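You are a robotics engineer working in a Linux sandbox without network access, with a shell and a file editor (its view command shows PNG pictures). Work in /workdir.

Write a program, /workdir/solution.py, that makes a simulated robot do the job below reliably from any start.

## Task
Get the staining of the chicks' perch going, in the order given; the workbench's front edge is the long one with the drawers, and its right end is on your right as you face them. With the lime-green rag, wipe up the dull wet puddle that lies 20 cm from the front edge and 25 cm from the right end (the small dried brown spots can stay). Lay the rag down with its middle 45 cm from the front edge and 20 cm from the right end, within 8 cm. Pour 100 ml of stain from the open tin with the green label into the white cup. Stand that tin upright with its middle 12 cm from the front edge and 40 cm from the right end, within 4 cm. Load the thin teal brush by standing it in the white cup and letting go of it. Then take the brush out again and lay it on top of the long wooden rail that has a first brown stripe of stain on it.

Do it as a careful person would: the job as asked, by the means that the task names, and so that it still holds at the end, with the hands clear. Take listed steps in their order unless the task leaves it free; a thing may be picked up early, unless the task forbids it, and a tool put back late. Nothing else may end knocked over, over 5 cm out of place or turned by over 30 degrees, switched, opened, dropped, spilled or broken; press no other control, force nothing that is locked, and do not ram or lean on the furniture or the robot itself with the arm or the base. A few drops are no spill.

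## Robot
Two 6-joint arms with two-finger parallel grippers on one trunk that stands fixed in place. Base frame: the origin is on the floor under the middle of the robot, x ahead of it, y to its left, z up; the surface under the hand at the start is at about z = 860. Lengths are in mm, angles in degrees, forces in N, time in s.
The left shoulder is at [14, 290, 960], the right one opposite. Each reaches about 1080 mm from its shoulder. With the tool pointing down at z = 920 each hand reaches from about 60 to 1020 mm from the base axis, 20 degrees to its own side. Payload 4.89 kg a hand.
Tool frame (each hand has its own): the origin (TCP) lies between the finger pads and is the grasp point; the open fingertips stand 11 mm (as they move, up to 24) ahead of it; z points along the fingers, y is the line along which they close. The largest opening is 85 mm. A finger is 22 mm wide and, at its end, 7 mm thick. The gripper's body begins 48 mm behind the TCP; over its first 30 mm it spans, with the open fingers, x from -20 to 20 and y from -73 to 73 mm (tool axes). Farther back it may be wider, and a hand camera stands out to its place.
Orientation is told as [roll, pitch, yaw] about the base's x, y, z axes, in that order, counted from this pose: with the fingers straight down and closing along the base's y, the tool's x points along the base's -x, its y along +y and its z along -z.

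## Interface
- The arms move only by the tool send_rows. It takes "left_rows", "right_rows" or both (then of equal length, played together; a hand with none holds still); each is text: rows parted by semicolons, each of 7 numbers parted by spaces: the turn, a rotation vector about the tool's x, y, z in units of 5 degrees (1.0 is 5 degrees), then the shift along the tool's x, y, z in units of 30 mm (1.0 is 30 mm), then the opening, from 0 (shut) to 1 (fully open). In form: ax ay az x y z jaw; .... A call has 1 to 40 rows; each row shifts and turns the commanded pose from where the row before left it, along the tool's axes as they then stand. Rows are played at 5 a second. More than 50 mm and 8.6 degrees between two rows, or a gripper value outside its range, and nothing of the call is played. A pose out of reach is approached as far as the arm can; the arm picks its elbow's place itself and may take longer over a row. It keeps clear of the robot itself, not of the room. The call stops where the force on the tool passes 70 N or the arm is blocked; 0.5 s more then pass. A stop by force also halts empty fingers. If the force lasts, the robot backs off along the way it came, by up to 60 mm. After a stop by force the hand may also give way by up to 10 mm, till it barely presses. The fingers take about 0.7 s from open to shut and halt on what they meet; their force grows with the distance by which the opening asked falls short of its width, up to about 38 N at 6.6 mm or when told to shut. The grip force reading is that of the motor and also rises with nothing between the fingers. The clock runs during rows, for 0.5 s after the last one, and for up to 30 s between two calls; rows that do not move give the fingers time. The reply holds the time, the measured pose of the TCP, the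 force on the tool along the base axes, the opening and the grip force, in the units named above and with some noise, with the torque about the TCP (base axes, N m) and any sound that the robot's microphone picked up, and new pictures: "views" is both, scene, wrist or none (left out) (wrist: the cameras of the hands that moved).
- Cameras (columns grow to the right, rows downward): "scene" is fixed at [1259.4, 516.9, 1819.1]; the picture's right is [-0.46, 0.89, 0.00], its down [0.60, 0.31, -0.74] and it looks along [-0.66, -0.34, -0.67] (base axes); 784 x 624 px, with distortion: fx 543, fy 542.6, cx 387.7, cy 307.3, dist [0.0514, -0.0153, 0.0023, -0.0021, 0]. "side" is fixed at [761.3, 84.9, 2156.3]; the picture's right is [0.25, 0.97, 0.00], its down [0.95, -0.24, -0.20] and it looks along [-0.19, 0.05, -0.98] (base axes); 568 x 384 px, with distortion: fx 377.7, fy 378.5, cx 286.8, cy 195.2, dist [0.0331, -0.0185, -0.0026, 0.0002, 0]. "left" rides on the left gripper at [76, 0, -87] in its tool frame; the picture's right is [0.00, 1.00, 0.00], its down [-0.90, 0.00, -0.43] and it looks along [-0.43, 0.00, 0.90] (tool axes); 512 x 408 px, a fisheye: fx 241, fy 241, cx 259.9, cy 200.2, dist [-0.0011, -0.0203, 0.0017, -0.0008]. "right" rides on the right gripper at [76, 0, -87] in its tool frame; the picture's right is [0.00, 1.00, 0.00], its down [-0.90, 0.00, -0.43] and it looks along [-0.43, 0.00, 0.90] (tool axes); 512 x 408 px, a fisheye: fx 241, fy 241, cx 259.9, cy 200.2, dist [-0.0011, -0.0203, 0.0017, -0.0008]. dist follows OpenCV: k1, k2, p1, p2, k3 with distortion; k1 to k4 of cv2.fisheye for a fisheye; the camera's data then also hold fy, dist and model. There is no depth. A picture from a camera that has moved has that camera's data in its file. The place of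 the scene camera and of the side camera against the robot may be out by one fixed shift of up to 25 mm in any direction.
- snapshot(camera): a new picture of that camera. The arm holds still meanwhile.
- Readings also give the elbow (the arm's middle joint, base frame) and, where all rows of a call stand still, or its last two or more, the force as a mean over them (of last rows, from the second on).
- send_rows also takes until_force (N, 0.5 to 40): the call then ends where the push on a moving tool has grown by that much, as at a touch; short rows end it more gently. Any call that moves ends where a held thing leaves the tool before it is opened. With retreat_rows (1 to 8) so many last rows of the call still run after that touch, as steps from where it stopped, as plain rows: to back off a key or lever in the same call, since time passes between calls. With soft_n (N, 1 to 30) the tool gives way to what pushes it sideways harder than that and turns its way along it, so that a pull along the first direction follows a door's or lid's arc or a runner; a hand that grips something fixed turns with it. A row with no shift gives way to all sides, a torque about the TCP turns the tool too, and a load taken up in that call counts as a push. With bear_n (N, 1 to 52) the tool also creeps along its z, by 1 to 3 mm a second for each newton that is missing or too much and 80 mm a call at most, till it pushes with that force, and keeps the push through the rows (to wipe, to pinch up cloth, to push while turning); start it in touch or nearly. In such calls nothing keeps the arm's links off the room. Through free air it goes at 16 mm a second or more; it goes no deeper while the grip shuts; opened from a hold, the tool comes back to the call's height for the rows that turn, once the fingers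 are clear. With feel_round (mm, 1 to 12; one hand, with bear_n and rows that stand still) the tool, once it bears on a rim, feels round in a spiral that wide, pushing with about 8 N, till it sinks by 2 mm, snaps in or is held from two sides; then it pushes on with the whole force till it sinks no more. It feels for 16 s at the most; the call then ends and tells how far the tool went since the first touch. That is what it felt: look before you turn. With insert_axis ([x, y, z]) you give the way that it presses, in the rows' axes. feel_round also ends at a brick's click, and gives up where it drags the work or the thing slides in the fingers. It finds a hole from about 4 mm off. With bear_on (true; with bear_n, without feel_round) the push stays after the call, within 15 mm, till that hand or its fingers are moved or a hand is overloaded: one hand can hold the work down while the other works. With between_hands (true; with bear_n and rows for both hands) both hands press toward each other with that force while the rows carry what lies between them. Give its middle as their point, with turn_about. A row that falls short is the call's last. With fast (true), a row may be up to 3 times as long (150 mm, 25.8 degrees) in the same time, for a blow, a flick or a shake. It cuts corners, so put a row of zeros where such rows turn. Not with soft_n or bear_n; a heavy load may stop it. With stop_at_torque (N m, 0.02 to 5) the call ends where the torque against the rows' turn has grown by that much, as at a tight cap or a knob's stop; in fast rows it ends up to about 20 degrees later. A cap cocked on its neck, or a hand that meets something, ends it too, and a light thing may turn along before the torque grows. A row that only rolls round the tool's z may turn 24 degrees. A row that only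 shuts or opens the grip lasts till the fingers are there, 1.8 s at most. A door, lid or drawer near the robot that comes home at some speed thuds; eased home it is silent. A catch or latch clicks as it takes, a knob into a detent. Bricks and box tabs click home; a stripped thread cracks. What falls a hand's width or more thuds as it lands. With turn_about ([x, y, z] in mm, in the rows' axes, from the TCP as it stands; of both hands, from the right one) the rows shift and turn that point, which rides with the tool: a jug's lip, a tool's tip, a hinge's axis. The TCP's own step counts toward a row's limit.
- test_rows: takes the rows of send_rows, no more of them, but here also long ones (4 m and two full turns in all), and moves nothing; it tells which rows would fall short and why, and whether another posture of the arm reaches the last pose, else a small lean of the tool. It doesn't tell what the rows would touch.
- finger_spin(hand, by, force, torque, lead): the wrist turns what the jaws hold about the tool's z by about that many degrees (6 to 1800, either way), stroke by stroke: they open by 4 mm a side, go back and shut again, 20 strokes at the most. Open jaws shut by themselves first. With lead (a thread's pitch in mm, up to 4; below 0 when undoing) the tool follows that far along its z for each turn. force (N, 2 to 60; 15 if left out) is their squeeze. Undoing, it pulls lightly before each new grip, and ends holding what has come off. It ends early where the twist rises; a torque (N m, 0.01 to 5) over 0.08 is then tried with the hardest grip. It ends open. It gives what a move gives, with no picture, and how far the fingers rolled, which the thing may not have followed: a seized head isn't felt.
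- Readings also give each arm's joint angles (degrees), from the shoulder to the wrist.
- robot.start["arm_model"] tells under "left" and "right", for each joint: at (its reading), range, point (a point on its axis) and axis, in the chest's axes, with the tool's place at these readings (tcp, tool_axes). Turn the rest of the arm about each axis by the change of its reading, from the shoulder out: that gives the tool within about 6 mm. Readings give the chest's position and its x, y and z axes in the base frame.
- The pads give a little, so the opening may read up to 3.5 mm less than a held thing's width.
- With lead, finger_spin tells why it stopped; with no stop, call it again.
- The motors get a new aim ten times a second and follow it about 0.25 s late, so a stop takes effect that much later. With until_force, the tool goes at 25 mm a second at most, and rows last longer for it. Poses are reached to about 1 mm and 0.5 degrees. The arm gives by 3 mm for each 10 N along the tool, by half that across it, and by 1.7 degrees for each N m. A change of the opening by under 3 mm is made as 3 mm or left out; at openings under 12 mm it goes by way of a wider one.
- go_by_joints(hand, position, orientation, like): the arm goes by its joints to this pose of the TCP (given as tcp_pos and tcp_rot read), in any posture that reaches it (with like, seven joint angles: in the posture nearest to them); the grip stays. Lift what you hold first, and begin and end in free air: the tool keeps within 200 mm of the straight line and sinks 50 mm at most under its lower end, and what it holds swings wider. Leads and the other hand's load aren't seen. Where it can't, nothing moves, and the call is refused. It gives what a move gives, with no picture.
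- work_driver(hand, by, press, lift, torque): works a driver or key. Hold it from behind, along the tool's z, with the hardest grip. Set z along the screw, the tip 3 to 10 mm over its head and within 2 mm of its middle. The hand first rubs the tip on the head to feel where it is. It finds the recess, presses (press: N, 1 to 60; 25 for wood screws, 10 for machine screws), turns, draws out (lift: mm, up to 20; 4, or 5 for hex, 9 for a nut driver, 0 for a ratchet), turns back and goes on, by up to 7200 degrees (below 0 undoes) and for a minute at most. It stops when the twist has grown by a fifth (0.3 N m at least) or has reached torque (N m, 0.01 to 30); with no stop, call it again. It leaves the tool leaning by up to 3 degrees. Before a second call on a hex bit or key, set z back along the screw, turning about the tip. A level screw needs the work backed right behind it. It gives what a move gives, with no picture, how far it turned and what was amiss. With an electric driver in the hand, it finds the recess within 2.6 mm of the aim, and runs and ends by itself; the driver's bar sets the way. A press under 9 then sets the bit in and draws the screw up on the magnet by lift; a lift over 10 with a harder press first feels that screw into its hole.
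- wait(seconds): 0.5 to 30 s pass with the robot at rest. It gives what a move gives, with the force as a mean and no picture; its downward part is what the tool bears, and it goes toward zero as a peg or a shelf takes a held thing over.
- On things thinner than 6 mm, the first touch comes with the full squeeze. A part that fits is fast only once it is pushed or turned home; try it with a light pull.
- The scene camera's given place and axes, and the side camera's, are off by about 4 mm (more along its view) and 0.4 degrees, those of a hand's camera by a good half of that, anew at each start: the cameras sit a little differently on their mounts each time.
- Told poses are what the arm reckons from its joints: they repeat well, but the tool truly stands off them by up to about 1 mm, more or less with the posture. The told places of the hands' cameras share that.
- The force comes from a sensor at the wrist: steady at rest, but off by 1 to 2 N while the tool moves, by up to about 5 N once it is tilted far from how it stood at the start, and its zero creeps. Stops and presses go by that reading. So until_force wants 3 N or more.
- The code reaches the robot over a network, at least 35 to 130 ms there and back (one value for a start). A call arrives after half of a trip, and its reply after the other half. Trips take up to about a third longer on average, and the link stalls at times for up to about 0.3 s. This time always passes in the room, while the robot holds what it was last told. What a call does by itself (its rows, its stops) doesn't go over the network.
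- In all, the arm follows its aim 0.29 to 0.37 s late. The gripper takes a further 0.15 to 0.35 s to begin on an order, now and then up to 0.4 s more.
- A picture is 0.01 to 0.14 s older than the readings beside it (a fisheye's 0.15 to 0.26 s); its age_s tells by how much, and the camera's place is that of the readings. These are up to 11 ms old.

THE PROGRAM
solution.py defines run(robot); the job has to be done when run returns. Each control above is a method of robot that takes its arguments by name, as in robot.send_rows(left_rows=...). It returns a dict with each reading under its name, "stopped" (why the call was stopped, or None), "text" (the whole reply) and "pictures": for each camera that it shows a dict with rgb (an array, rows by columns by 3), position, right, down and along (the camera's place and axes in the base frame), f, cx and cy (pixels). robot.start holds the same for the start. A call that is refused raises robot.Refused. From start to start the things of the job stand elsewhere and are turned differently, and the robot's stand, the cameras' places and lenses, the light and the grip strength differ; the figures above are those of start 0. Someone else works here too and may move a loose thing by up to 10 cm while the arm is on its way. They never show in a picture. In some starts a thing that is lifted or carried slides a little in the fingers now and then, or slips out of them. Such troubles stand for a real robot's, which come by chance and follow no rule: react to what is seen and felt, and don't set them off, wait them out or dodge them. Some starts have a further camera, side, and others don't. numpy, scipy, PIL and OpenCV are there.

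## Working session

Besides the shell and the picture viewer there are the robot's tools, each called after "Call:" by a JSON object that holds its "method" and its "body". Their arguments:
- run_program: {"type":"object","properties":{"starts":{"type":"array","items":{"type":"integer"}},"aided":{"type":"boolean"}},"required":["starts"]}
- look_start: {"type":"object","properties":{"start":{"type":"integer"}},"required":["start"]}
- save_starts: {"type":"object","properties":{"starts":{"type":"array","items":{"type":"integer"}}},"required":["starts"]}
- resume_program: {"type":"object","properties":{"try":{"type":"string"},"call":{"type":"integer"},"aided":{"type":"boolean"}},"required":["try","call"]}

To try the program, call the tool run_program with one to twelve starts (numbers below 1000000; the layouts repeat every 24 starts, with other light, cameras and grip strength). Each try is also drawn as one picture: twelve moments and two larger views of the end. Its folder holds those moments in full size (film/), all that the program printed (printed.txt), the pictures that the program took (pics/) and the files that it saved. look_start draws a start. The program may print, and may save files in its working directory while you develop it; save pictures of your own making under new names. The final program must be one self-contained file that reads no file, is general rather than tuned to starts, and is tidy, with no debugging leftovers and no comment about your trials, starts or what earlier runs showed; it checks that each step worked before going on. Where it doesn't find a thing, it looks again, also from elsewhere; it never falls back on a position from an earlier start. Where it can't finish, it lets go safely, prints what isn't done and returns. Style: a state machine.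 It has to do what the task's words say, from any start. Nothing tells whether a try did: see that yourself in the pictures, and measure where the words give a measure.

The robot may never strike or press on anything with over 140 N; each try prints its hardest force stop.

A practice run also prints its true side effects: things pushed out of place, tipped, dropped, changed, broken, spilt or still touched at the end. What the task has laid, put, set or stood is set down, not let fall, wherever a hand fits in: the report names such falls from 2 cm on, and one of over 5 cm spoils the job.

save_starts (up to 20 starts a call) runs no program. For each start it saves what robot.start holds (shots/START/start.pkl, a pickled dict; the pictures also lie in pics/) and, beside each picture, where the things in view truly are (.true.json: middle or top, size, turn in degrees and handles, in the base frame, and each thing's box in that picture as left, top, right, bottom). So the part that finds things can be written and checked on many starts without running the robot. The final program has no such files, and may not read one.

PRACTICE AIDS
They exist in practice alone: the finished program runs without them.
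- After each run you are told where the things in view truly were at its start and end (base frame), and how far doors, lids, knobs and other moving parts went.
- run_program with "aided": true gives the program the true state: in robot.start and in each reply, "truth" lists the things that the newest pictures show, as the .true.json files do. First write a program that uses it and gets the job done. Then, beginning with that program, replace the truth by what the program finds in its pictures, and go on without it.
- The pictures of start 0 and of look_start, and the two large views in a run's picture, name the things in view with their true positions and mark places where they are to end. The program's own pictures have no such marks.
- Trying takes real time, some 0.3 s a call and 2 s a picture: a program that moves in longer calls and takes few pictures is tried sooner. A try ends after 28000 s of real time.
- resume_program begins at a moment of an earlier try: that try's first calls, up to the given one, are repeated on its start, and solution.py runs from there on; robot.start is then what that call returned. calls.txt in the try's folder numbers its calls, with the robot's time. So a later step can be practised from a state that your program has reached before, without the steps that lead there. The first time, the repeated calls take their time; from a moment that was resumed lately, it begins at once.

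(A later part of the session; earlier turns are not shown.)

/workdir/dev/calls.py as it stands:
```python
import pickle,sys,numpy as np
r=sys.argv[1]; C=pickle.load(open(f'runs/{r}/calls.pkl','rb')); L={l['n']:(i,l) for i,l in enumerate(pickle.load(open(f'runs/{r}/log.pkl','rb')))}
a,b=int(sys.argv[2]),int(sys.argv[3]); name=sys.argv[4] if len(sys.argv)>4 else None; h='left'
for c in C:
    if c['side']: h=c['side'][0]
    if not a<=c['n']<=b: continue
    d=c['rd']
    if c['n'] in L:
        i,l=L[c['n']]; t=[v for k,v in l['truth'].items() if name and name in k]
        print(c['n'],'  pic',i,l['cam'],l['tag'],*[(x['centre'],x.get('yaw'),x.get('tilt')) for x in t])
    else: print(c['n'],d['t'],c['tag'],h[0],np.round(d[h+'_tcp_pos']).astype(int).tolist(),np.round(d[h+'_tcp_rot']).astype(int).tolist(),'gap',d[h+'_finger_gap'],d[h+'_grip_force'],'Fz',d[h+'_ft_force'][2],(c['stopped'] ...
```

Call:
{"method": "run_program", "body": {"starts": [3,8,25,26,28,29,30,33,34,35,36,39], "aided": true}}

```text
start 3: the program ran to its end; ended at 352 s after 190 calls; force stops 0; side effects: none; picture: runs/009_start3/film.png
truly, at the start (base frame, mm): microfibre rag middle [822.0, -262.0, 863.0], its own corners [[688.0, -143.0, 863.0], [701.0, -387.0, 863.0], [947.0, -376.0, 863.0], [935.0, -133.0, 863.0]], 100% lying open; workbench top [595.0, 370.0, 860.0], turned -90.0 degrees; open stain tin middle [530.0, 10.0, 918.0], turned -90.0 degrees; stain cup middle [393.0, 123.0, 896.0], turned 57.0 degrees; teal brush middle [252.0, 268.0, 865.0], turned -116.0 degrees; long perch rail middle [540.0, 500.0, 879.0], turned -90.0 degrees; red brush middle [650.0, 230.0, 865.0], turned -86.0 degrees; wide paint brush middle [715.0, 220.0, 868.0],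 turned -87.0 degrees; sanding block middle [685.0, 470.0, 875.0], turned -96.0 degrees
truly, at the end (base frame, mm): microfibre rag middle [650.0, -236.0, 883.0], its own corners [[590.0, -217.0, 866.0], [603.0, -302.0, 864.0], [746.0, -256.0, 864.0], [741.0, -256.0, 863.0]], 26% lying open; workbench top [595.0, 370.0, 860.0], turned -90.0 degrees; open stain tin middle [325.0, -27.0, 918.0], turned -82.0 degrees; stain cup middle [393.0, 123.0, 896.0], turned 57.0 degrees; teal brush middle [663.0, 517.0, 895.0], turned -90.0 degrees; long perch rail middle [540.0, 500.0, 879.0], turned -90.0 degrees; stirring stick middle [285.0, 720.0, 862.0], turned -90.0 degrees; middle bench drawer middle [416.0, 370.0, 730.0], slid to 0.0 (shut 0.0, open 330.0); sanding block middle [685.0, 470.0, 875.0], turned -96.0 degrees
truly, parts that move: middle bench drawer slides from 0 (shut) to 330 (open) mm: 0 at the start, 0 to 0 on the way, 0 at the end; right bench drawer slides from 0 (shut) to 330 (open) mm: 0 at the start, 0 to 0 on the way, 0 at the end; drill chuck turns from 0 (shut) to 360 (open) degrees: 0 at the start, 0 to 0 on the way, 0 at the end; left bench drawer slides from 0 (shut) to 330 (open) mm: 0 at the start, 0 to 0 on the way, 0 at the end; drill trigger slides from 0 (shut) to 8 (open) mm: -0 at the start, -0 to -0 on the way, -0 at the end; drill direction switch slides from 0 (shut) to 8 (open) mm: 0 at the start, 0 to 0 on the way, 0 at the end
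Poured 98 ml.
lay_brush: the brush did not meet the rail
lay_brush: the brush did not meet the rail
lay_brush: stopped in row 7 (left hand): the held thing left the tool; the commanded pose is now the measured one
The job is done.

start 8: the program ran to its end; ended at 272 s after 148 calls; force stops 0; side effects: none; picture: runs/009_start8/film.png
truly, at the start (base frame, mm): microfibre rag middle [972.0, -262.0, 863.0], its own corners [[838.0, -143.0, 863.0], [851.0, -387.0, 863.0], [1097.0, -376.0, 863.0], [1085.0, -133.0, 863.0]], 100% lying open; workbench top [745.0, 370.0, 860.0], turned -90.0 degrees; open stain tin middle [615.0, 16.0, 918.0], turned 25.0 degrees; stain cup middle [553.0, 189.0, 896.0], turned 48.0 degrees; teal brush middle [533.0, 402.0, 865.0], turned -152.0 degrees; long perch rail middle [690.0, 500.0, 879.0], turned -90.0 degrees
truly, at the end (base frame, mm): microfibre rag middle [826.0, -247.0, 879.0], its own corners [[736.0, -204.0, 863.0], [752.0, -267.0, 863.0], [835.0, -276.0, 864.0], [865.0, -200.0, 863.0]], 31% lying open; workbench top [745.0, 370.0, 860.0], turned -90.0 degrees; open stain tin middle [483.0, -37.0, 918.0], turned 25.0 degrees; stain cup middle [553.0, 189.0, 896.0], turned 48.0 degrees; teal brush middle [688.0, 518.0, 903.0], turned -91.0 degrees; long perch rail middle [690.0, 500.0, 879.0], turned -90.0 degrees; stirring stick middle [435.0, 720.0, 862.0], turned -90.0 degrees
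truly, parts that move: right bench drawer slides from 0 (shut) to 330 (open) mm: 0 at the start, 0 to 0 on the way, 0 at the end; middle bench drawer slides from 0 (shut) to 330 (open) mm: 0 at the start, 0 to 0 on the way, 0 at the end; drill chuck turns from 0 (shut) to 360 (open) degrees: 0 at the start, 0 to 0 on the way, 0 at the end; drill trigger slides from 0 (shut) to 8 (open) mm: -0 at the start, -0 to -0 on the way, -0 at the end
Poured 106 ml.
The job is done.

start 25: the program ran to its end; ended at 271 s after 148 calls; force stops 0; side effects: none; picture: runs/009_start25/film.png
truly, at the start (base frame, mm): microfibre rag middle [872.0, -412.0, 863.0], its own corners [[738.0, -293.0, 863.0], [751.0, -536.0, 863.0], [997.0, -526.0, 863.0], [985.0, -282.0, 863.0]], 100% lying open; workbench top [645.0, 220.0, 860.0], turned -90.0 degrees; open stain tin middle [580.0, -140.0, 918.0], turned -90.0 degrees; stain cup middle [415.0, 6.0, 896.0], turned 167.0 degrees; teal brush middle [392.0, 235.0, 865.0], turned -36.0 degrees; long perch rail middle [590.0, 350.0, 879.0], turned -90.0 degrees
truly, at the end (base frame, mm): microfibre rag middle [709.0, -387.0, 882.0], its own corners [[642.0, -353.0, 865.0], [652.0, -436.0, 862.0], [789.0, -437.0, 863.0], [762.0, -366.0, 865.0]], 26% lying open; workbench top [645.0, 220.0, 860.0], turned -90.0 degrees; open stain tin middle [382.0, -178.0, 918.0], turned -93.0 degrees; stain cup middle [416.0, 7.0, 896.0], turned 166.0 degrees; teal brush middle [587.0, 327.0, 903.0], turned -88.0 degrees; long perch rail middle [590.0, 350.0, 879.0], turned -90.0 degrees; stirring stick middle [335.0, 570.0, 862.0], turned -90.0 degrees
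truly, parts that move: right bench drawer slides from 0 (shut) to 330 (open) mm: 0 at the start, 0 to 0 on the way, 0 at the end; middle bench drawer slides from 0 (shut) to 330 (open) mm: 0 at the start, 0 to 0 on the way, 0 at the end; drill chuck turns from 0 (shut) to 360 (open) degrees: 0 at the start, 0 to 0 on the way, 0 at the end; drill trigger slides from 0 (shut) to 8 (open) mm: -0 at the start, -0 to -0 on the way, -0 at the end
Poured 103 ml.
The job is done.

start 26: the program ran to its end; ended at 275 s after 147 calls; force stops 0; side effects: none; picture: runs/009_start26/film.png
truly, at the start (base frame, mm): microfibre rag middle [922.0, -362.0, 863.0], its own corners [[788.0, -243.0, 863.0], [801.0, -487.0, 863.0], [1047.0, -476.0, 863.0], [1035.0, -233.0, 863.0]], 100% lying open; workbench top [695.0, 270.0, 860.0], turned -90.0 degrees; open stain tin middle [630.0, -90.0, 918.0], turned -90.0 degrees; stain cup middle [502.0, 9.0, 896.0], turned 129.0 degrees; teal brush middle [469.0, 317.0, 865.0], turned -106.0 degrees; long perch rail middle [640.0, 400.0, 879.0], turned -90.0 degrees
truly, at the end (base frame, mm): microfibre rag middle [763.0, -330.0, 880.0], its own corners [[742.0, -285.0, 866.0], [677.0, -344.0, 865.0], [819.0, -371.0, 864.0], [796.0, -308.0, 865.0]], 32% lying open; workbench top [695.0, 270.0, 860.0], turned -90.0 degrees; open stain tin middle [426.0, -131.0, 918.0], turned -91.0 degrees; stain cup middle [503.0, 9.0, 896.0], turned 129.0 degrees; teal brush middle [636.0, 379.0, 903.0], turned -91.0 degrees; long perch rail middle [640.0, 400.0, 879.0], turned -90.0 degrees; stirring stick middle [385.0, 620.0, 862.0], turned -90.0 degrees
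truly, parts that move: right bench drawer slides from 0 (shut) to 330 (open) mm: 0 at the start, 0 to 0 on the way, 0 at the end; middle bench drawer slides from 0 (shut) to 330 (open) mm: 0 at the start, 0 to 0 on the way, 0 at the end; left bench drawer slides from 0 (shut) to 330 (open) mm: 0 at the start, 0 to 0 on the way, 0 at the end; drill chuck turns from 0 (shut) to 360 (open) degrees: 0 at the start, 0 to 0 on the way, 0 at the end; drill trigger slides from 0 (shut) to 8 (open) mm: -0 at the start, -0 to -0 on the way, -0 at the end
Poured 98 ml.
The job is done.

start 28: the program ran to its end; ended at 298 s after 163 calls; force stops 0; side effects: none; picture: runs/009_start28/film.png
truly, at the start (base frame, mm): microfibre rag middle [822.0, -362.0, 863.0], its own corners [[688.0, -243.0, 863.0], [701.0, -487.0, 863.0], [947.0, -476.0, 863.0], [935.0, -233.0, 863.0]], 100% lying open; workbench top [595.0, 270.0, 860.0], turned -90.0 degrees; open stain tin middle [450.0, -93.0, 918.0], turned 167.0 degrees; stain cup middle [390.0, 50.0, 896.0], turned -90.0 degrees; teal brush middle [350.0, 198.0, 865.0], turned 44.0 degrees; long perch rail middle [540.0, 400.0, 879.0], turned -90.0 degrees
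truly, at the end (base frame, mm): microfibre rag middle [656.0, -305.0, 878.0], its own corners [[652.0, -299.0, 862.0], [583.0, -344.0, 864.0], [719.0, -341.0, 863.0], [714.0, -298.0, 863.0]], 34% lying open; workbench top [595.0, 270.0, 860.0], turned -90.0 degrees; open stain tin middle [334.0, -131.0, 918.0], turned 163.0 degrees; stain cup middle [390.0, 50.0, 896.0], turned -90.0 degrees; teal brush middle [541.0, 380.0, 903.0], turned -91.0 degrees; long perch rail middle [540.0, 400.0, 879.0], turned -90.0 degrees; stirring stick middle [285.0, 620.0, 862.0], turned -90.0 degrees; sanding block middle [685.0, 370.0, 875.0], turned -96.0 degrees
truly, parts that move: right bench drawer slides from 0 (shut) to 330 (open) mm: 0 at the start, 0 to 0 on the way, 0 at the end; middle bench drawer slides from 0 (shut) to 330 (open) mm: 0 at the start, 0 to 0 on the way, 0 at the end; drill chuck turns from 0 (shut) to 360 (open) degrees: 0 at the start, 0 to 0 on the way, 0 at the end; drill trigger slides from 0 (shut) to 8 (open) mm: -0 at the start, -0 to -0 on the way, -0 at the end; drill direction switch slides from 0 (shut) to 8 (open) mm: 0 at the start, 0 to 0 on the way, 0 at the end
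Poured 100 ml.
The job is done.

start 29: the program ran to its end; ended at 286 s after 151 calls; force stops 0; side effects: none; picture: runs/009_start29/film.png
truly, at the start (base frame, mm): microfibre rag middle [872.0, -312.0, 863.0], its own corners [[738.0, -193.0, 863.0], [751.0, -436.0, 863.0], [997.0, -426.0, 863.0], [985.0, -182.0, 863.0]], 100% lying open; workbench top [645.0, 320.0, 860.0], turned -90.0 degrees; open stain tin middle [563.0, -31.0, 918.0], turned 120.0 degrees; stain cup middle [452.0, 133.0, 896.0], turned -91.0 degrees; teal brush middle [383.0, 318.0, 865.0], turned -42.0 degrees; long perch rail middle [590.0, 450.0, 879.0], turned -90.0 degrees; red brush middle [700.0, 180.0, 865.0], turned -86.0 degrees
truly, at the end (base frame, mm): microfibre rag middle [707.0, -282.0, 880.0], its own corners [[636.0, -265.0, 863.0], [680.0, -306.0, 863.0], [779.0, -318.0, 865.0], [716.0, -217.0, 862.0]], 29% lying open; workbench top [645.0, 320.0, 860.0], turned -90.0 degrees; open stain tin middle [379.0, -80.0, 918.0], turned 124.0 degrees; stain cup middle [452.0, 133.0, 896.0], turned -91.0 degrees; teal brush middle [589.0, 471.0, 903.0], turned -91.0 degrees; long perch rail middle [590.0, 450.0, 879.0], turned -90.0 degrees; stirring stick middle [335.0, 670.0, 862.0], turned -90.0 degrees
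truly, parts that move: right bench drawer slides from 0 (shut) to 330 (open) mm: 0 at the start, 0 to 0 on the way, 0 at the end; middle bench drawer slides from 0 (shut) to 330 (open) mm: 0 at the start, 0 to 0 on the way, 0 at the end; drill chuck turns from 0 (shut) to 360 (open) degrees: 0 at the start, 0 to 0 on the way, 0 at the end; drill trigger slides from 0 (shut) to 8 (open) mm: -0 at the start, -0 to -0 on the way, -0 at the end
Poured 102 ml.
The job is done.

start 30: the program ran to its end; ended at 266 s after 149 calls; force stops 0; side effects: none; picture: runs/009_start30/film.png
truly, at the start (base frame, mm): microfibre rag middle [822.0, -312.0, 863.0], its own corners [[688.0, -193.0, 863.0], [701.0, -437.0, 863.0], [947.0, -426.0, 863.0], [935.0, -183.0, 863.0]], 100% lying open; workbench top [595.0, 320.0, 860.0], turned -90.0 degrees; open stain tin middle [530.0, -40.0, 918.0], turned -90.0 degrees; stain cup middle [382.0, 63.0, 896.0], turned -149.0 degrees; teal brush middle [286.0, 320.0, 865.0], turned -145.0 degrees; long perch rail middle [540.0, 450.0, 879.0], turned -90.0 degrees; red brush middle [650.0, 180.0, 865.0], turned -86.0 degrees; wide paint brush middle [715.0, 170.0, 868.0], turned -87.0 degrees
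truly, at the end (base frame, mm): microfibre rag middle [657.0, -301.0, 881.0], its own corners [[594.0, -263.0, 863.0], [635.0, -325.0, 863.0], [720.0, -312.0, 865.0], [676.0, -282.0, 863.0]], 27% lying open; workbench top [595.0, 320.0, 860.0], turned -90.0 degrees; open stain tin middle [329.0, -83.0, 918.0], turned -89.0 degrees; stain cup middle [382.0, 63.0, 896.0], turned -149.0 degrees; teal brush middle [542.0, 460.0, 903.0], turned -90.0 degrees; long perch rail middle [540.0, 450.0, 879.0], turned -90.0 degrees; stirring stick middle [285.0, 670.0, 862.0], turned -90.0 degrees; sanding block middle [685.0, 420.0, 875.0], turned -96.0 degrees; middle bench drawer middle [416.0, 320.0, 730.0], slid to 0.0 (shut 0.0, open 330.0)
truly, parts that move: middle bench drawer slides from 0 (shut) to 330 (open) mm: 0 at the start, 0 to 0 on the way, 0 at the end; right bench drawer slides from 0 (shut) to 330 (open) mm: 0 at the start, 0 to 0 on the way, 0 at the end; drill chuck turns from 0 (shut) to 360 (open) degrees: 0 at the start, 0 to 0 on the way, 0 at the end; left bench drawer slides from 0 (shut) to 330 (open) mm: 0 at the start, 0 to 0 on the way, 0 at the end; drill trigger slides from 0 (shut) to 8 (open) mm: -0 at the start, -0 to -0 on the way, -0 at the end; drill direction switch slides from 0 (shut) to 8 (open) mm: 0 at the start, 0 to 0 on the way, 0 at the end
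Poured 105 ml.
The job is done.

start 33: the program ran to its end; ended at 275 s after 148 calls; force stops 0; side effects: none; picture: runs/009_start33/film.png
truly, at the start (base frame, mm): microfibre rag middle [822.0, -412.0, 863.0], its own corners [[688.0, -293.0, 863.0], [701.0, -537.0, 863.0], [947.0, -526.0, 863.0], [935.0, -283.0, 863.0]], 100% lying open; workbench top [595.0, 220.0, 860.0], turned -90.0 degrees; open stain tin middle [529.0, -154.0, 918.0], turned 174.0 degrees; stain cup middle [377.0, -3.0, 896.0], turned -99.0 degrees; teal brush middle [351.0, 283.0, 865.0], turned 59.0 degrees; long perch rail middle [540.0, 350.0, 879.0], turned -90.0 degrees
truly, at the end (base frame, mm): microfibre rag middle [660.0, -363.0, 884.0], its own corners [[598.0, -349.0, 863.0], [610.0, -413.0, 863.0], [711.0, -418.0, 863.0], [719.0, -379.0, 864.0]], 28% lying open; workbench top [595.0, 220.0, 860.0], turned -90.0 degrees; open stain tin middle [327.0, -180.0, 918.0], turned 176.0 degrees; stain cup middle [377.0, -3.0, 896.0], turned -99.0 degrees; teal brush middle [537.0, 363.0, 903.0], turned -89.0 degrees; long perch rail middle [540.0, 350.0, 879.0], turned -90.0 degrees; stirring stick middle [285.0, 570.0, 862.0], turned -90.0 degrees; marking pencil middle [650.0, 531.0, 864.0], turned -94.0 degrees
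truly, parts that move: right bench drawer slides from 0 (shut) to 330 (open) mm: 0 at the start, 0 to 0 on the way, 0 at the end; middle bench drawer slides from 0 (shut) to 330 (open) mm: 0 at the start, 0 to 0 on the way, 0 at the end; drill chuck turns from 0 (shut) to 360 (open) degrees: 0 at the start, 0 to 0 on the way, 0 at the end; drill trigger slides from 0 (shut) to 8 (open) mm: -0 at the start, -0 to -0 on the way, -0 at the end
Poured 102 ml.
The job is done.

start 34: the program ran to its end; ended at 283 s after 151 calls; force stops 0; side effects: none; picture: runs/009_start34/film.png
truly, at the start (base frame, mm): microfibre rag middle [972.0, -312.0, 863.0], its own corners [[838.0, -193.0, 863.0], [851.0, -437.0, 863.0], [1097.0, -426.0, 863.0], [1085.0, -183.0, 863.0]], 100% lying open; workbench top [745.0, 320.0, 860.0], turned -90.0 degrees; open stain tin middle [657.0, -5.0, 918.0], turned -166.0 degrees; stain cup middle [515.0, 94.0, 896.0], turned 52.0 degrees; teal brush middle [451.0, 273.0, 865.0], turned -178.0 degrees; long perch rail middle [690.0, 450.0, 879.0], turned -90.0 degrees; red brush middle [800.0, 180.0, 865.0], turned -86.0 degrees; sanding block middle [835.0, 420.0, 875.0], turned -96.0 degrees; middle bench drawer middle [566.0, 320.0, 730.0], slid to 0.0 (shut 0.0, open 330.0); wide paint brush middle [865.0, 170.0, 868.0], turned -87.0 degrees
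truly, at the end (base frame, mm): microfibre rag middle [825.0, -265.0, 881.0], its own corners [[736.0, -248.0, 863.0], [744.0, -308.0, 863.0], [854.0, -283.0, 863.0], [842.0, -250.0, 863.0]], 25% lying open; workbench top [745.0, 320.0, 860.0], turned -90.0 degrees; open stain tin middle [478.0, -84.0, 918.0], turned -159.0 degrees; stain cup middle [515.0, 94.0, 896.0], turned 52.0 degrees; teal brush middle [686.0, 428.0, 903.0], turned -90.0 degrees; long perch rail middle [690.0, 450.0, 879.0], turned -90.0 degrees; stirring stick middle [435.0, 670.0, 862.0], turned -90.0 degrees
truly, parts that move: middle bench drawer slides from 0 (shut) to 330 (open) mm: 0 at the start, 0 to 0 on the way, 0 at the end; right bench drawer slides from 0 (shut) to 330 (open) mm: 0 at the start, 0 to 0 on the way, 0 at the end; drill chuck turns from 0 (shut) to 360 (open) degrees: 0 at the start, 0 to 0 on the way, 0 at the end; drill trigger slides from 0 (shut) to 8 (open) mm: -0 at the start, -0 to -0 on the way, -0 at the end; drill direction switch slides from 0 (shut) to 8 (open) mm: 0 at the start, 0 to 0 on the way, 0 at the end
Poured 102 ml.
The job is done.

start 35: the program ran to its end; ended at 295 s after 157 calls; force stops 0; side effects: none; picture: runs/009_start35/film.png
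truly, at the start (base frame, mm): microfibre rag middle [872.0, -362.0, 863.0], its own corners [[738.0, -243.0, 863.0], [751.0, -487.0, 863.0], [997.0, -476.0, 863.0], [985.0, -233.0, 863.0]], 100% lying open; workbench top [645.0, 270.0, 860.0], turned -90.0 degrees; open stain tin middle [500.0, -108.0, 918.0], turned -61.0 degrees; stain cup middle [419.0, 79.0, 896.0], turned 0.0 degrees; teal brush middle [389.0, 342.0, 865.0], turned -120.0 degrees; long perch rail middle [590.0, 400.0, 879.0], turned -90.0 degrees; red brush middle [700.0, 130.0, 865.0], turned -86.0 degrees; sanding block middle [735.0, 370.0, 875.0], turned -96.0 degrees; wide paint brush middle [765.0, 120.0, 868.0], turned -87.0 degrees
truly, at the end (base frame, mm): microfibre rag middle [708.0, -366.0, 880.0], its own corners [[635.0, -331.0, 863.0], [708.0, -400.0, 862.0], [745.0, -393.0, 863.0], [734.0, -304.0, 863.0]], 34% lying open; workbench top [645.0, 270.0, 860.0], turned -90.0 degrees; open stain tin middle [377.0, -129.0, 918.0], turned -61.0 degrees; stain cup middle [419.0, 79.0, 896.0], turned 0.0 degrees; teal brush middle [586.0, 410.0, 903.0], turned -91.0 degrees; long perch rail middle [590.0, 400.0, 879.0], turned -90.0 degrees; stirring stick middle [335.0, 620.0, 862.0], turned -90.0 degrees
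truly, parts that move: right bench drawer slides from 0 (shut) to 330 (open) mm: 0 at the start, 0 to 0 on the way, 0 at the end; middle bench drawer slides from 0 (shut) to 330 (open) mm: 0 at the start, 0 to 0 on the way, 0 at the end; left bench drawer slides from 0 (shut) to 330 (open) mm: 0 at the start, 0 to 0 on the way, 0 at the end; drill chuck turns from 0 (shut) to 360 (open) degrees: 0 at the start, 0 to 0 on the way, 0 at the end; drill trigger slides from 0 (shut) to 8 (open) mm: -0 at the start, -0 to -0 on the way, -0 at the end; drill direction switch slides from 0 (shut) to 8 (open) mm: 0 at the start, 0 to 0 on the way, 0 at the end
Poured 96 ml.
take_brush: the brush is not between the fingers
The job is done.

start 36: the program ran to its end; ended at 269 s after 147 calls; force stops 0; side effects: none; picture: runs/009_start36/film.png
truly, at the start (base frame, mm): microfibre rag middle [822.0, -362.0, 863.0], its own corners [[688.0, -243.0, 863.0], [701.0, -487.0, 863.0], [947.0, -476.0, 863.0], [935.0, -233.0, 863.0]], 100% lying open; workbench top [595.0, 270.0, 860.0], turned -90.0 degrees; open stain tin middle [525.0, -80.0, 918.0], turned -101.0 degrees; stain cup middle [384.0, 94.0, 896.0], turned 108.0 degrees; teal brush middle [350.0, 357.0, 865.0], turned 167.0 degrees; long perch rail middle [540.0, 400.0, 879.0], turned -90.0 degrees; red brush middle [650.0, 130.0, 865.0], turned -86.0 degrees; wide paint brush middle [715.0, 120.0, 868.0], turned -87.0 degrees
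truly, at the end (base frame, mm): microfibre rag middle [659.0, -347.0, 879.0], its own corners [[589.0, -347.0, 864.0], [655.0, -358.0, 862.0], [722.0, -329.0, 863.0], [671.0, -320.0, 864.0]], 31% lying open; workbench top [595.0, 270.0, 860.0], turned -90.0 degrees; open stain tin middle [334.0, -127.0, 918.0], turned -98.0 degrees; stain cup middle [384.0, 94.0, 896.0], turned 108.0 degrees; teal brush middle [540.0, 414.0, 903.0], turned -90.0 degrees; long perch rail middle [540.0, 400.0, 879.0], turned -90.0 degrees; stirring stick middle [285.0, 620.0, 862.0], turned -90.0 degrees; sanding block middle [685.0, 370.0, 875.0], turned -96.0 degrees
truly, parts that move: right bench drawer slides from 0 (shut) to 330 (open) mm: 0 at the start, 0 to 0 on the way, 0 at the end; middle bench drawer slides from 0 (shut) to 330 (open) mm: 0 at the start, 0 to 0 on the way, 0 at the end; left bench drawer slides from 0 (shut) to 330 (open) mm: 0 at the start, 0 to 0 on the way, 0 at the end; drill chuck turns from 0 (shut) to 360 (open) degrees: 0 at the start, 0 to 0 on the way, 0 at the end; drill trigger slides from 0 (shut) to 8 (open) mm: -0 at the start, -0 to -0 on the way, -0 at the end; drill direction switch slides from 0 (shut) to 8 (open) mm: 0 at the start, 0 to 0 on the way, 0 at the end
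Poured 103 ml.
The job is done.

start 39: the program ran to its end; ended at 270 s after 146 calls; force stops 0; side effects: none; picture: runs/009_start39/film.png
truly, at the start (base frame, mm): microfibre rag middle [822.0, -412.0, 863.0], its own corners [[688.0, -293.0, 863.0], [701.0, -537.0, 863.0], [947.0, -526.0, 863.0], [935.0, -283.0, 863.0]], 100% lying open; workbench top [595.0, 220.0, 860.0], turned -90.0 degrees; open stain tin middle [457.0, -125.0, 918.0], turned 115.0 degrees; stain cup middle [368.0, 25.0, 896.0], turned -34.0 degrees; teal brush middle [334.0, 234.0, 865.0], turned -107.0 degrees; long perch rail middle [527.0, 345.0, 879.0], turned -92.0 degrees
truly, at the end (base frame, mm): microfibre rag middle [662.0, -403.0, 879.0], its own corners [[592.0, -383.0, 864.0], [658.0, -427.0, 863.0], [708.0, -402.0, 867.0], [685.0, -379.0, 865.0]], 30% lying open; workbench top [595.0, 220.0, 860.0], turned -90.0 degrees; open stain tin middle [333.0, -175.0, 918.0], turned 113.0 degrees; stain cup middle [368.0, 25.0, 896.0], turned -34.0 degrees; teal brush middle [527.0, 358.0, 903.0], turned -92.0 degrees; long perch rail middle [527.0, 345.0, 879.0], turned -92.0 degrees; stirring stick middle [285.0, 570.0, 862.0], turned -90.0 degrees; marking pencil middle [650.0, 531.0, 864.0], turned -94.0 degrees
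truly, parts that move: right bench drawer slides from 0 (shut) to 330 (open) mm: 0 at the start, 0 to 0 on the way, 0 at the end; middle bench drawer slides from 0 (shut) to 330 (open) mm: 0 at the start, 0 to 0 on the way, 0 at the end; drill chuck turns from 0 (shut) to 360 (open) degrees: 0 at the start, 0 to 0 on the way, 0 at the end; drill trigger slides from 0 (shut) to 8 (open) mm: -0 at the start, -0 to -0 on the way, -0 at the end; drill direction switch slides from 0 (shut) to 8 (open) mm: 0 at the start, 0 to 0 on the way, 0 at the end
Poured 99 ml.
The job is done.
```

```bash
cd /workdir && python dev/calls.py 009_start3 95 190 | cut -c1-220
```

```text
95   pic 38 right check_tin
96 177.3 check_tin/park/travel/go r [349, -420, 1160] [0, 0, 0] gap 34.0 0.1 Fz 0.0 
97 179.5 seek_rail/search/travel/rise/go l [354, 242, 1050] [-20, 0, 53] gap 0.0 25.7 Fz -0.8 
98 182.7 seek_rail/search/travel/go l [358, 371, 1210] [0, 0, 0] gap 0.0 25.3 Fz -0.4 
99   pic 39 left seek_rail/search
100 185.6 take_brush/search/travel/go l [358, 371, 1210] [0, 0, 0] gap 25.8 0.0 Fz -0.5 
101   pic 40 left take_brush/search
102 189.4 take_brush/close_in/travel/go l [267, 303, 990] [0, 0, 64] gap 25.8 0.0 Fz 0.1 
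103   pic 41 left take_brush/close_in
104 191.5 take_brush/go l [271, 303, 930] [0, 0, 64] gap 25.8 0.1 Fz 0.1 
105   pic 42 left take_brush
106 196.1 take_brush/touch l [271, 302, 884] [0, 0, 64] gap 25.8 0.0 Fz 1.5 stopped in row 19 (left hand): the force on the tool changed by as muc
107 197.9 take_brush/go l [271, 303, 885] [0, 0, 64] gap 25.8 0.0 Fz -0.1 
108 199.4 take_brush/grip l [271, 303, 885] [0, 0, 64] gap 9.2 34.1 Fz -0.1 
109 201.6 take_brush/rise/go l [271, 302, 910] [0, 0, 64] gap 9.2 34.5 Fz -0.3 
110   pic 43 left take_brush/check_brush_hold/look_at_load
111 204.2 stand_brush/close_in/travel/rise/go l [271, 303, 1050] [0, 0, 64] gap 9.2 34.9 Fz -0.5 
112 208.6 stand_brush/close_in/travel/go l [442, 75, 1049] [0, -20, -42] gap 9.2 34.6 Fz -0.8 
113   pic 44 left stand_brush/close_in
114   pic 45 left stand_brush/check_brush_hold/look_at_load
115 211.6 stand_brush/go l [446, 72, 1058] [0, -47, -42] gap 9.2 35.1 Fz -2.4 
116 215.0 stand_brush/go l [429, 88, 980] [1, -45, -42] gap 9.2 34.7 Fz -2.3 
117   pic 46 left stand_brush
118 216.4 stand_brush/grip l [429, 88, 980] [1, -45, -42] gap 34.3 0.1 Fz -2.2 
119 219.0 stand_brush/go l [397, 116, 1023] [1, -45, -42] gap 34.3 0.1 Fz -2.3 
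120 220.7 retake_brush/travel/go l [398, 114, 1024] [0, -45, -42] gap 34.3 0.1 Fz -2.1 
121 223.8 retake_brush/wait l [398, 114, 1024] [0, -45, -42] gap 34.3 0.2 Fz -2.2 
122   pic 47 left retake_brush
123 225.8 retake_brush/close_in/travel/go l [409, 107, 1009] [0, -42, -44] gap 34.3 0.1 Fz -2.1 
124   pic 48 left retake_brush/close_in
125 228.7 retake_brush/go l [432, 84, 969] [0, -42, -42] gap 34.3 0.1 Fz -1.7 
126 230.2 retake_brush/grip l [432, 84, 969] [0, -42, -42] gap 9.2 35.0 Fz -1.0 
127 233.6 retake_brush/go l [448, 70, 1055] [0, -47, -42] gap 9.2 35.3 Fz -2.6 
128 236.2 retake_brush/wait l [448, 70, 1055] [0, -46, -42] gap 9.2 35.1 Fz -2.4 
129 239.7 retake_brush/go l [489, 36, 1044] [0, 0, -42] gap 8.5 35.0 Fz 0.3 
130 241.4 lay_brush/close_in/travel/rise/go l [488, 36, 1050] [0, 0, -42] gap 8.5 34.3 Fz 0.2 
131 246.8 lay_brush/close_in/travel/go l [533, 556, 958] [0, 0, 90] gap 8.5 34.5 Fz 0.5 
132   pic 49 left lay_brush/close_in
133 249.2 lay_brush/close_in/travel/rise/go l [532, 556, 1050] [0, 0, 90] gap 8.5 34.7 Fz 0.1 
134 252.0 lay_brush/close_in/travel/go l [696, 557, 958] [0, 0, 90] gap 8.5 35.0 Fz 0.2 
135   pic 50 left lay_brush/close_in
136 254.4 lay_brush/close_in/travel/rise/go l [696, 557, 1050] [0, 0, 90] gap 8.5 34.6 Fz -0.3 
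137 256.6 lay_brush/close_in/travel/go l [674, 557, 958] [0, 0, 90] gap 8.5 34.9 Fz 0.2 
138   pic 51 left lay_brush/close_in
139 258.8 lay_brush/go l [663, 556, 936] [0, 0, 90] gap 8.5 34.9 Fz 0.4 
140 261.8 lay_brush/touch l [663, 557, 912] [0, 0, 90] gap 8.5 35.1 Fz 2.0 
141 265.7 attempt/back_off/rise/go l [663, 556, 1089] [0, 0, 90] gap 8.5 35.2 Fz 0.0 
142 267.9 lay_brush/close_in/travel/go l [664, 557, 958] [0, 0, 90] gap 8.5 35.0 Fz 0.4 
143   pic 52 left lay_brush/close_in
144 270.1 lay_brush/go l [664, 556, 936] [0, 0, 90] gap 8.5 34.3 Fz 0.2 
145 273.1 lay_brush/touch l [665, 556, 912] [0, 0, 90] gap 8.5 35.0 Fz 1.8 
146 277.0 attempt/back_off/rise/go l [664, 556, 1089] [0, 0, 90] gap 8.5 35.0 Fz -0.5 
147 279.1 lay_brush/close_in/travel/go l [666, 556, 958] [0, 0, 90] gap 8.5 34.8 Fz 0.0 
148   pic 53 left lay_brush/close_in
149 281.6 lay_brush/close_in/travel/rise/go l [665, 556, 1050] [0, 0, 90] gap 8.5 35.0 Fz 0.0 
150 284.1 lay_brush/close_in/travel/go l [534, 556, 958] [0, 0, 90] gap 8.5 35.0 Fz 0.4 
151   pic 54 left lay_brush/close_in
152 286.0 lay_brush/close_in/travel/rise/go l [534, 556, 1049] [0, 0, 90] gap 0.0 25.4 Fz 0.1 stopped in row 7 (left hand): the held thing left the tool; the comman
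153 288.1 attempt/back_off/rise/go l [534, 556, 1090] [0, 0, 90] gap 0.0 25.9 Fz -0.4 
154 292.1 seek_rail/search/travel/go l [357, 372, 1210] [0, 0, 0] gap 0.0 25.8 Fz 0.2 
155   pic 55 left seek_rail/search
156 294.9 take_brush/search/travel/go l [358, 371, 1209] [0, 0, 0] gap 25.8 0.1 Fz 0.1 
157   pic 56 left take_brush/search
158 299.2 take_brush/close_in/travel/go l [560, 564, 990] [0, 0, 93] gap 25.8 0.1 Fz 0.3 
159   pic 57 left take_brush/close_in
160 301.3 take_brush/close_in/travel/rise/go l [560, 564, 1049] [0, 0, 93] gap 25.8 0.1 Fz -0.1 
161 303.5 take_brush/close_in/travel/go l [532, 547, 990] [0, 0, 93] gap 25.8 0.1 Fz 0.5 
162   pic 58 left take_brush/close_in
163 305.4 take_brush/go l [538, 551, 968] [0, 0, 93] gap 25.8 0.1 Fz 0.4 
164   pic 59 left take_brush
165 310.0 take_brush/touch l [537, 551, 922] [0, 0, 93] gap 25.8 0.4 Fz 1.2 stopped in row 19 (left hand): the force on the tool changed by as muc
166 311.8 take_brush/go l [537, 551, 923] [0, 0, 93] gap 25.8 0.0 Fz 0.0 
167 313.3 take_brush/grip l [537, 551, 923] [0, 0, 93] gap 9.2 34.5 Fz 0.2 
168 315.4 take_brush/rise/go l [537, 551, 948] [0, 0, 93] gap 9.2 35.2 Fz -0.1 
169   pic 60 left take_brush/check_brush_hold/look_at_load
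170 317.3 lay_brush/close_in/travel/go l [534, 557, 958] [0, 0, 90] gap 9.2 34.5 Fz 0.0 
171   pic 61 left lay_brush/close_in
172 319.8 lay_brush/close_in/travel/rise/go l [532, 557, 1050] [0, 0, 90] gap 9.2 34.5 Fz 0.0 
173 322.5 lay_brush/close_in/travel/go l [698, 556, 958] [0, 0, 90] gap 9.2 35.0 Fz 0.1 
174   pic 62 left lay_brush/close_in
175 324.9 lay_brush/close_in/travel/rise/go l [698, 556, 1050] [0, 0, 90] gap 9.2 35.0 Fz -0.3 
176 327.1 lay_brush/close_in/travel/go l [677, 556, 958] [0, 0, 90] gap 9.2 35.0 Fz 0.3 
177   pic 63 left lay_brush/close_in
178 329.3 lay_brush/go l [663, 556, 936] [0, 0, 90] gap 9.2 34.5 Fz 0.6 
179 332.5 lay_brush/touch l [663, 556, 915] [0, 0, 90] gap 9.2 35.4 Fz 1.1 stopped in row 11 (left hand): the force on the tool changed by as muc
180 334.0 lay_brush/grip l [663, 556, 915] [0, 0, 90] gap 25.2 0.1 Fz 0.1 
181 336.8 lay_brush/go l [663, 557, 1028] [0, 0, 90] gap 25.2 0.0 Fz 0.1 
182   pic 64 left check_brush
183 338.7 check_brush/park/travel/rise/go l [663, 557, 1050] [0, 0, 90] gap 25.2 0.0 Fz 0.3 
184 342.6 check_brush/park/travel/go l [350, 420, 1159] [0, 0, 0] gap 25.2 0.0 Fz 0.1 
185 345.6 review/search/travel/go r [353, -149, 1210] [0, 0, 0] gap 84.7 0.1 Fz -0.1 
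186   pic 65 right review/search
187 347.5 review/seek_tin/search/travel/go r [353, -149, 1211] [0, 0, 0] gap 84.7 0.0 Fz -0.2 
188   pic 66 right review/seek_tin/search
189 350.6 attempt/park/travel/go r [351, -420, 1160] [0, 0, 0] gap 84.7 0.1 Fz -0.4 
190 352.3 attempt/park/travel/go l [350, 420, 1160] [0, 0, 0] gap 25.2 0.0 Fz 0.0 
```

View /workdir/runs/009_start3/film.png

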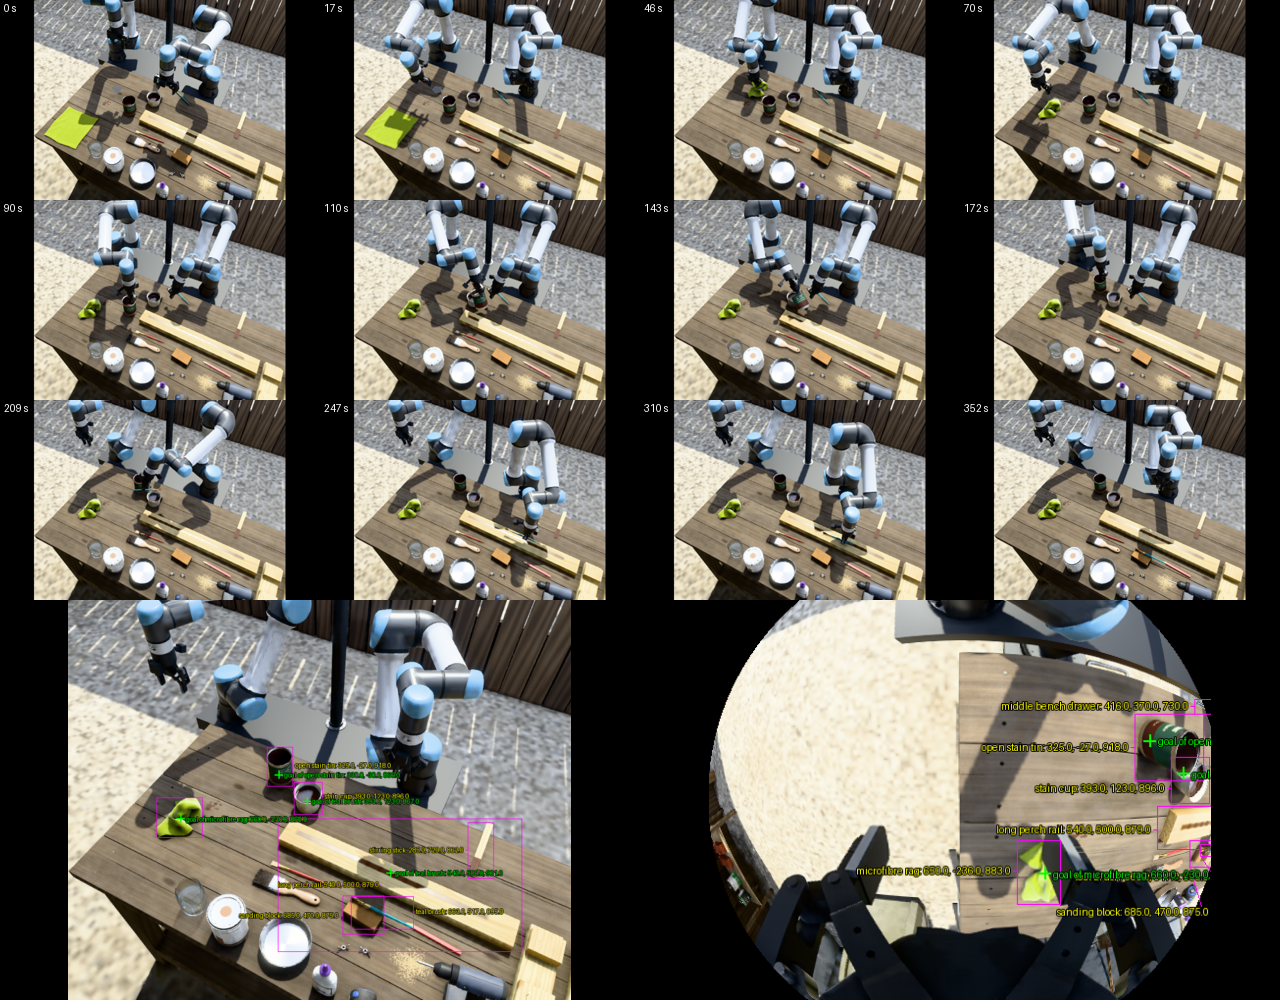

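```bash
cd /workdir && python dev/show.py 009_start3:39,49,50,51,54,57,61,64 && cat dev/lib.py dev/data.py dev/c2.py
```

```text
import numpy as np, cv2, pickle, time
from scipy.spatial.transform import Rotation as Rot
DOWN=np.diag([-1.0,1.0,-1.0])
def rz(a): return Rot.from_euler('z',a,degrees=True).as_matrix()
def rx(a): return Rot.from_euler('x',a,degrees=True).as_matrix()
def ry(a): return Rot.from_euler('y',a,degrees=True).as_matrix()
def rv(axis,a):
    axis=np.asarray(axis,float); return Rot.from_rotvec(axis/np.linalg.norm(axis)*np.radians(a)).as_matrix()
def R_of(rpy): return Rot.from_euler('xyz',rpy,degrees=True).as_matrix()@DOWN
def rpy_of(R): return Rot.from_matrix(R@DOWN).as_euler('xyz',degrees=True)
class Cam:
    def __init__(s,p):
        s.p=p; s.rgb=p.get('rgb'); s.pos=np.array(p['position'],float)
        A=np.array([p['right'],p['down'],p['along']],float); u,_,vt=np.linalg.svd(A); s.A=u@vt
        s.f=p['f']; s.fy=p.get('fy',p['f']); s.cx=p['cx']; s.cy=p['cy']; s.d=np.array(p.get('dist',[0]*5),float); s.fish=p.get('model')=='fisheye'
    def project(s,P):
        P=np.asarray(P,float); c=(P-s.pos)@s.A.T; x,y,z=c[...,0],c[...,1],c[...,2]
        if s.fish:
            r=np.hypot(x,y)+1e-9; t=np.arctan2(r,z); t2=t*t; k=s.d
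            td=t*(1+t2*(k[0]+t2*(k[1]+t2*(k[2]+t2*k[3])))); u=x/r*td; v=y/r*td
        else:
            x=x/z;y=y/z;r2=x*x+y*y;k=s.d;g=1+r2*(k[0]+r2*(k[1]+r2*k[4]))
            u=x*g+2*k[2]*x*y+k[3]*(r2+2*x*x); v=y*g+k[2]*(r2+2*y*y)+2*k[3]*x*y
        return np.stack([u*s.f+s.cx,v*s.fy+s.cy],-1)
    def ray(s,uv):
        uv=np.asarray(uv,float); u=(uv[...,0]-s.cx)/s.f; v=(uv[...,1]-s.cy)/s.fy; k=s.d
        if s.fish:
            td=np.hypot(u,v)+1e-9; t=td.copy()
            for _ in range(12):
                t2=t*t; t=td/(1+t2*(k[0]+t2*(k[1]+t2*(k[2]+t2*k[3]))))
            c=np.stack([u/td*np.sin(t),v/td*np.sin(t),np.cos(t)],-1)
        else:
            x,y=u.copy(),v.copy()
            for _ in range(12):
                r2=x*x+y*y;g=1+r2*(k[0]+r2*(k[1]+r2*k[4]))
                x,y=(u-2*k[2]*x*y-k[3]*(r2+2*x*x))/g,(v-k[2]*(r2+2*y*y)-2*k[3]*x*y)/g
            c=np.stack([x,y,np.ones_like(x)],-1); c/=np.linalg.norm(c,axis=-1,keepdims=True)
        return c@s.A
    def on_z(s,uv,z):
        d=s.ray(uv); return s.pos+d*((z-s.pos[2])/d[...,2])[...,None]
    def ortho(s,x0,x1,y0,y1,z,res=1.0):
        X,Y=np.meshgrid(np.arange(x0,x1,res),np.arange(y0,y1,res),indexing='ij')
        uv=s.project(np.stack([X,Y,np.full_like(X,z)],-1)).astype(np.float32)
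        return cv2.remap(s.rgb,uv[...,0],uv[...,1],cv2.INTER_CUBIC)
class Kin:
    def __init__(s,m,chest=(0,0,960)):
        s.at=np.array(m['at']); s.pt=np.array(m['point'])+chest; s.ax=np.array(m['axis']); s.tcp=np.array(m['tcp'])+chest
        s.R=np.array(m['tool_axes']).T; s.rng=np.array(m['range'])
    def fk(s,q):
        R=np.eye(3);t=np.zeros(3);pts=[];axs=[]
        for i in range(7):
            pts.append(R@s.pt[i]+t);axs.append(R@s.ax[i])
            if i==2: continue
            Q=rv(s.ax[i],q[i]-s.at[i]); t=t+R@(s.pt[i]-Q@s.pt[i]); R=R@Q
        return R@s.tcp+t,R@s.R,np.array(pts),np.array(axs)
    def ik(s,p,R,q,n=60):
        q=np.array(q,float)
        for _ in range(n):
            P,Q,pts,axs=s.fk(q); e=np.r_[(p-P)/300,Rot.from_matrix(R@Q.T).as_rotvec()]
            if np.linalg.norm(e)<1e-4: break
            J=np.r_[np.cross(axs,P-pts).T/300,axs.T]
            dq=J.T@np.linalg.solve(J@J.T+1e-4*np.eye(6),e); dq*=min(1,0.3/np.abs(dq).max())
            q=np.clip(q+np.degrees(dq),s.rng[:,0],s.rng[:,1])
        return q,np.linalg.norm(e)
class Bot:
    def __init__(s,robot):
        s.r=robot; s.last=robot.start; s.jaw={h:min(1,robot.start[h+'_finger_gap']/85) for h in('left','right')}; s.log=[]
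        s.rd=dict(robot.start)
    def take(s,r):
        s.last=r; s.rd.update(r); return r
    def pose(s,h): return np.array(s.rd[h+'_tcp_pos'],float),R_of(s.rd[h+'_tcp_rot'])
    def rows(s,h,way,step=45,turn=8,jaw=None,start=None):
        p,R=start or s.pose(h); out=[]; j=s.jaw[h] if jaw is None else jaw
        for P,Q in way:
            P=np.asarray(P,float); Q=R if Q is None else Q
            w=Rot.from_matrix(R.T@Q).as_rotvec(); n=int(max(1,np.ceil(np.linalg.norm(P-p)/step),np.ceil(np.degrees(np.linalg.norm(w))/turn)))
            d=(P-p)/n
            for k in range(n):
                out.append(np.r_[np.degrees(w/n)/5,R.T@d/30,j]); R=R@Rot.from_rotvec(w/n).as_matrix()
            p=P
        return out
    def send(s,h,rows,**kw):
        r=None
        for i in range(0,len(rows),40):
            k=dict(kw)
            if i+40<len(rows): k.pop('views',None)
            r=s.take(s.r.send_rows(**{h+'_rows':';'.join(' '.join('%.4f'%v for v in x) for x in rows[i:i+40])},**k))
            s.jaw[h]=rows[min(i+39,len(rows)-1)][6]
            if r['stopped']: print('STOP',r['stopped']); break
        return r
    def move(s,h,P,R=None,step=45,turn=8,jaw=None,**kw): return s.send(h,s.rows(h,[(P,R)],step,turn,jaw),**kw)
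    def path(s,h,way,step=45,turn=8,jaw=None,**kw): return s.send(h,s.rows(h,way,step,turn,jaw),**kw)
    def grip(s,h,j,n=5,**kw): return s.send(h,[np.r_[np.zeros(6),j]]*n,**kw)
    def snap(s,c,tag=''):
        r=s.take(s.r.snapshot(camera=c)); p=r['pictures'][c]
        s.log.append(dict(tag=tag,cam=c,pic=dict(p),truth=r.get('truth'),rd={k:v for k,v in s.rd.items() if k.startswith(('left_','right_')) or k=='t'})); return Cam(p)
    def save(s,n='log.pkl'): pickle.dump(s.log,open(n,'wb'))
    def show(s,h,tag=''):
        d=s.rd; print(tag,'t',d['t'],h,d[h+'_tcp_pos'],d[h+'_tcp_rot'],'F',d[h+'_ft_force'],'T',d[h+'_wrist_torque'],'gap',d[h+'_finger_gap'],d[h+'_grip_force'],'q',d[h+'_joint angles'])
CAM_AT=np.array([76,0,-87.]); 
def cam_pose(cam_pos,R): return np.asarray(cam_pos,float)-R@CAM_AT
def thing(truth,name):
    if isinstance(truth,dict): truth=truth['things']
    for t in truth:
        if t['name']==name: return t
import pickle,glob,json,numpy as np
def start(s):
    d=pickle.load(open(f'/workdir/shots/{s}/start.pkl','rb')); th={}
    for f in glob.glob(f'/workdir/shots/{s}/pics/*.true.json'):
        for t in json.load(open(f))['things']: th[t['name']]=t
    return d,th
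import sys,time,pickle,glob,copy; sys.path.insert(0,'dev')
from data import *; from show import *; from lib import R_of
exec(''.join(open(f'src/{n}.py').read() for n in('1_head','2_see','3_arm','4_job')))
np.set_printoptions(precision=1,suppress=True,linewidth=200)
for r in sorted(sum((glob.glob(f'runs/{a}*') for a in sys.argv[1:]),[])):
    L=pickle.load(open(r+'/log.pkl','rb')); o=[]; cs=[]; br=[]; ra=[]; off=None; lb=[]
    d0,th=start(int(r.split('start')[1])%24); w=th['workbench']['top']; B=Bench(np.array([w[0]-385,w[1]-800,860.]),0.)
    for i,l in enumerate(L):
        d=l['rd']; h=l['cam']; v=View(l['pic']); P=np.array(d[h+'_tcp_pos']); R=R_of(d[h+'_tcp_rot'])
        if h=='right' and l['tag'] in('take_tin','stand_tin') and d['right_finger_gap']<10:
            c=P-42*TIN_WAY+8*UP
            o.append('%s/%.0f'%(label_depth(v,c),(R.T@(np.array(l['truth']['open stain tin']['centre'])-P))[2]-50))
        if h=='left' and l['tag'].startswith(('pour','stand_brush','retake')) and 'stain cup' in l['truth']:
            c=at_height(l['truth']['stain cup']['centre'],932); f=rim_near(v,c,CUP_EDGES,20); cs.append(-1 if f is None else round(apart(f,c)))
        if h=='left' and 5<d['left_finger_gap']<12:
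            T=l['truth']['teal brush']; t=R.T@(np.array(T['centre'])-P); br.append('%s/%.0f'%(held_brush_tip(v,P,R,20 if t[2]>17 else 12),t[0]+99.5))
        if l['tag'] in('take_brush','take_brush/close_in') and d['left_finger_gap']>20:
            T=l['truth']['teal brush']; f=find_lying_brush(v,B,865); lb.append(f and '%.0f,%.0f'%(apart(f[0],T['centre']+35.5*heading(T['yaw'])),(bearing(f[1])-T['yaw']+180)%360-180))
        if l['tag']=='lay_brush':
            T=l['truth']['long perch rail']; f=find_rail(v,v.position,(60,170),100,np.arange(78,103,2.)); ra.append(f and '%.0f,%.0f'%(np.cross(f[0]-T['centre'],heading(T['yaw']%180))[2],bearing(f[1])-T['yaw']%180))
    print(r[9:],'tin',*o,'cup',*cs,'held',*br,'rail',*ra,'lying',*lb)
```

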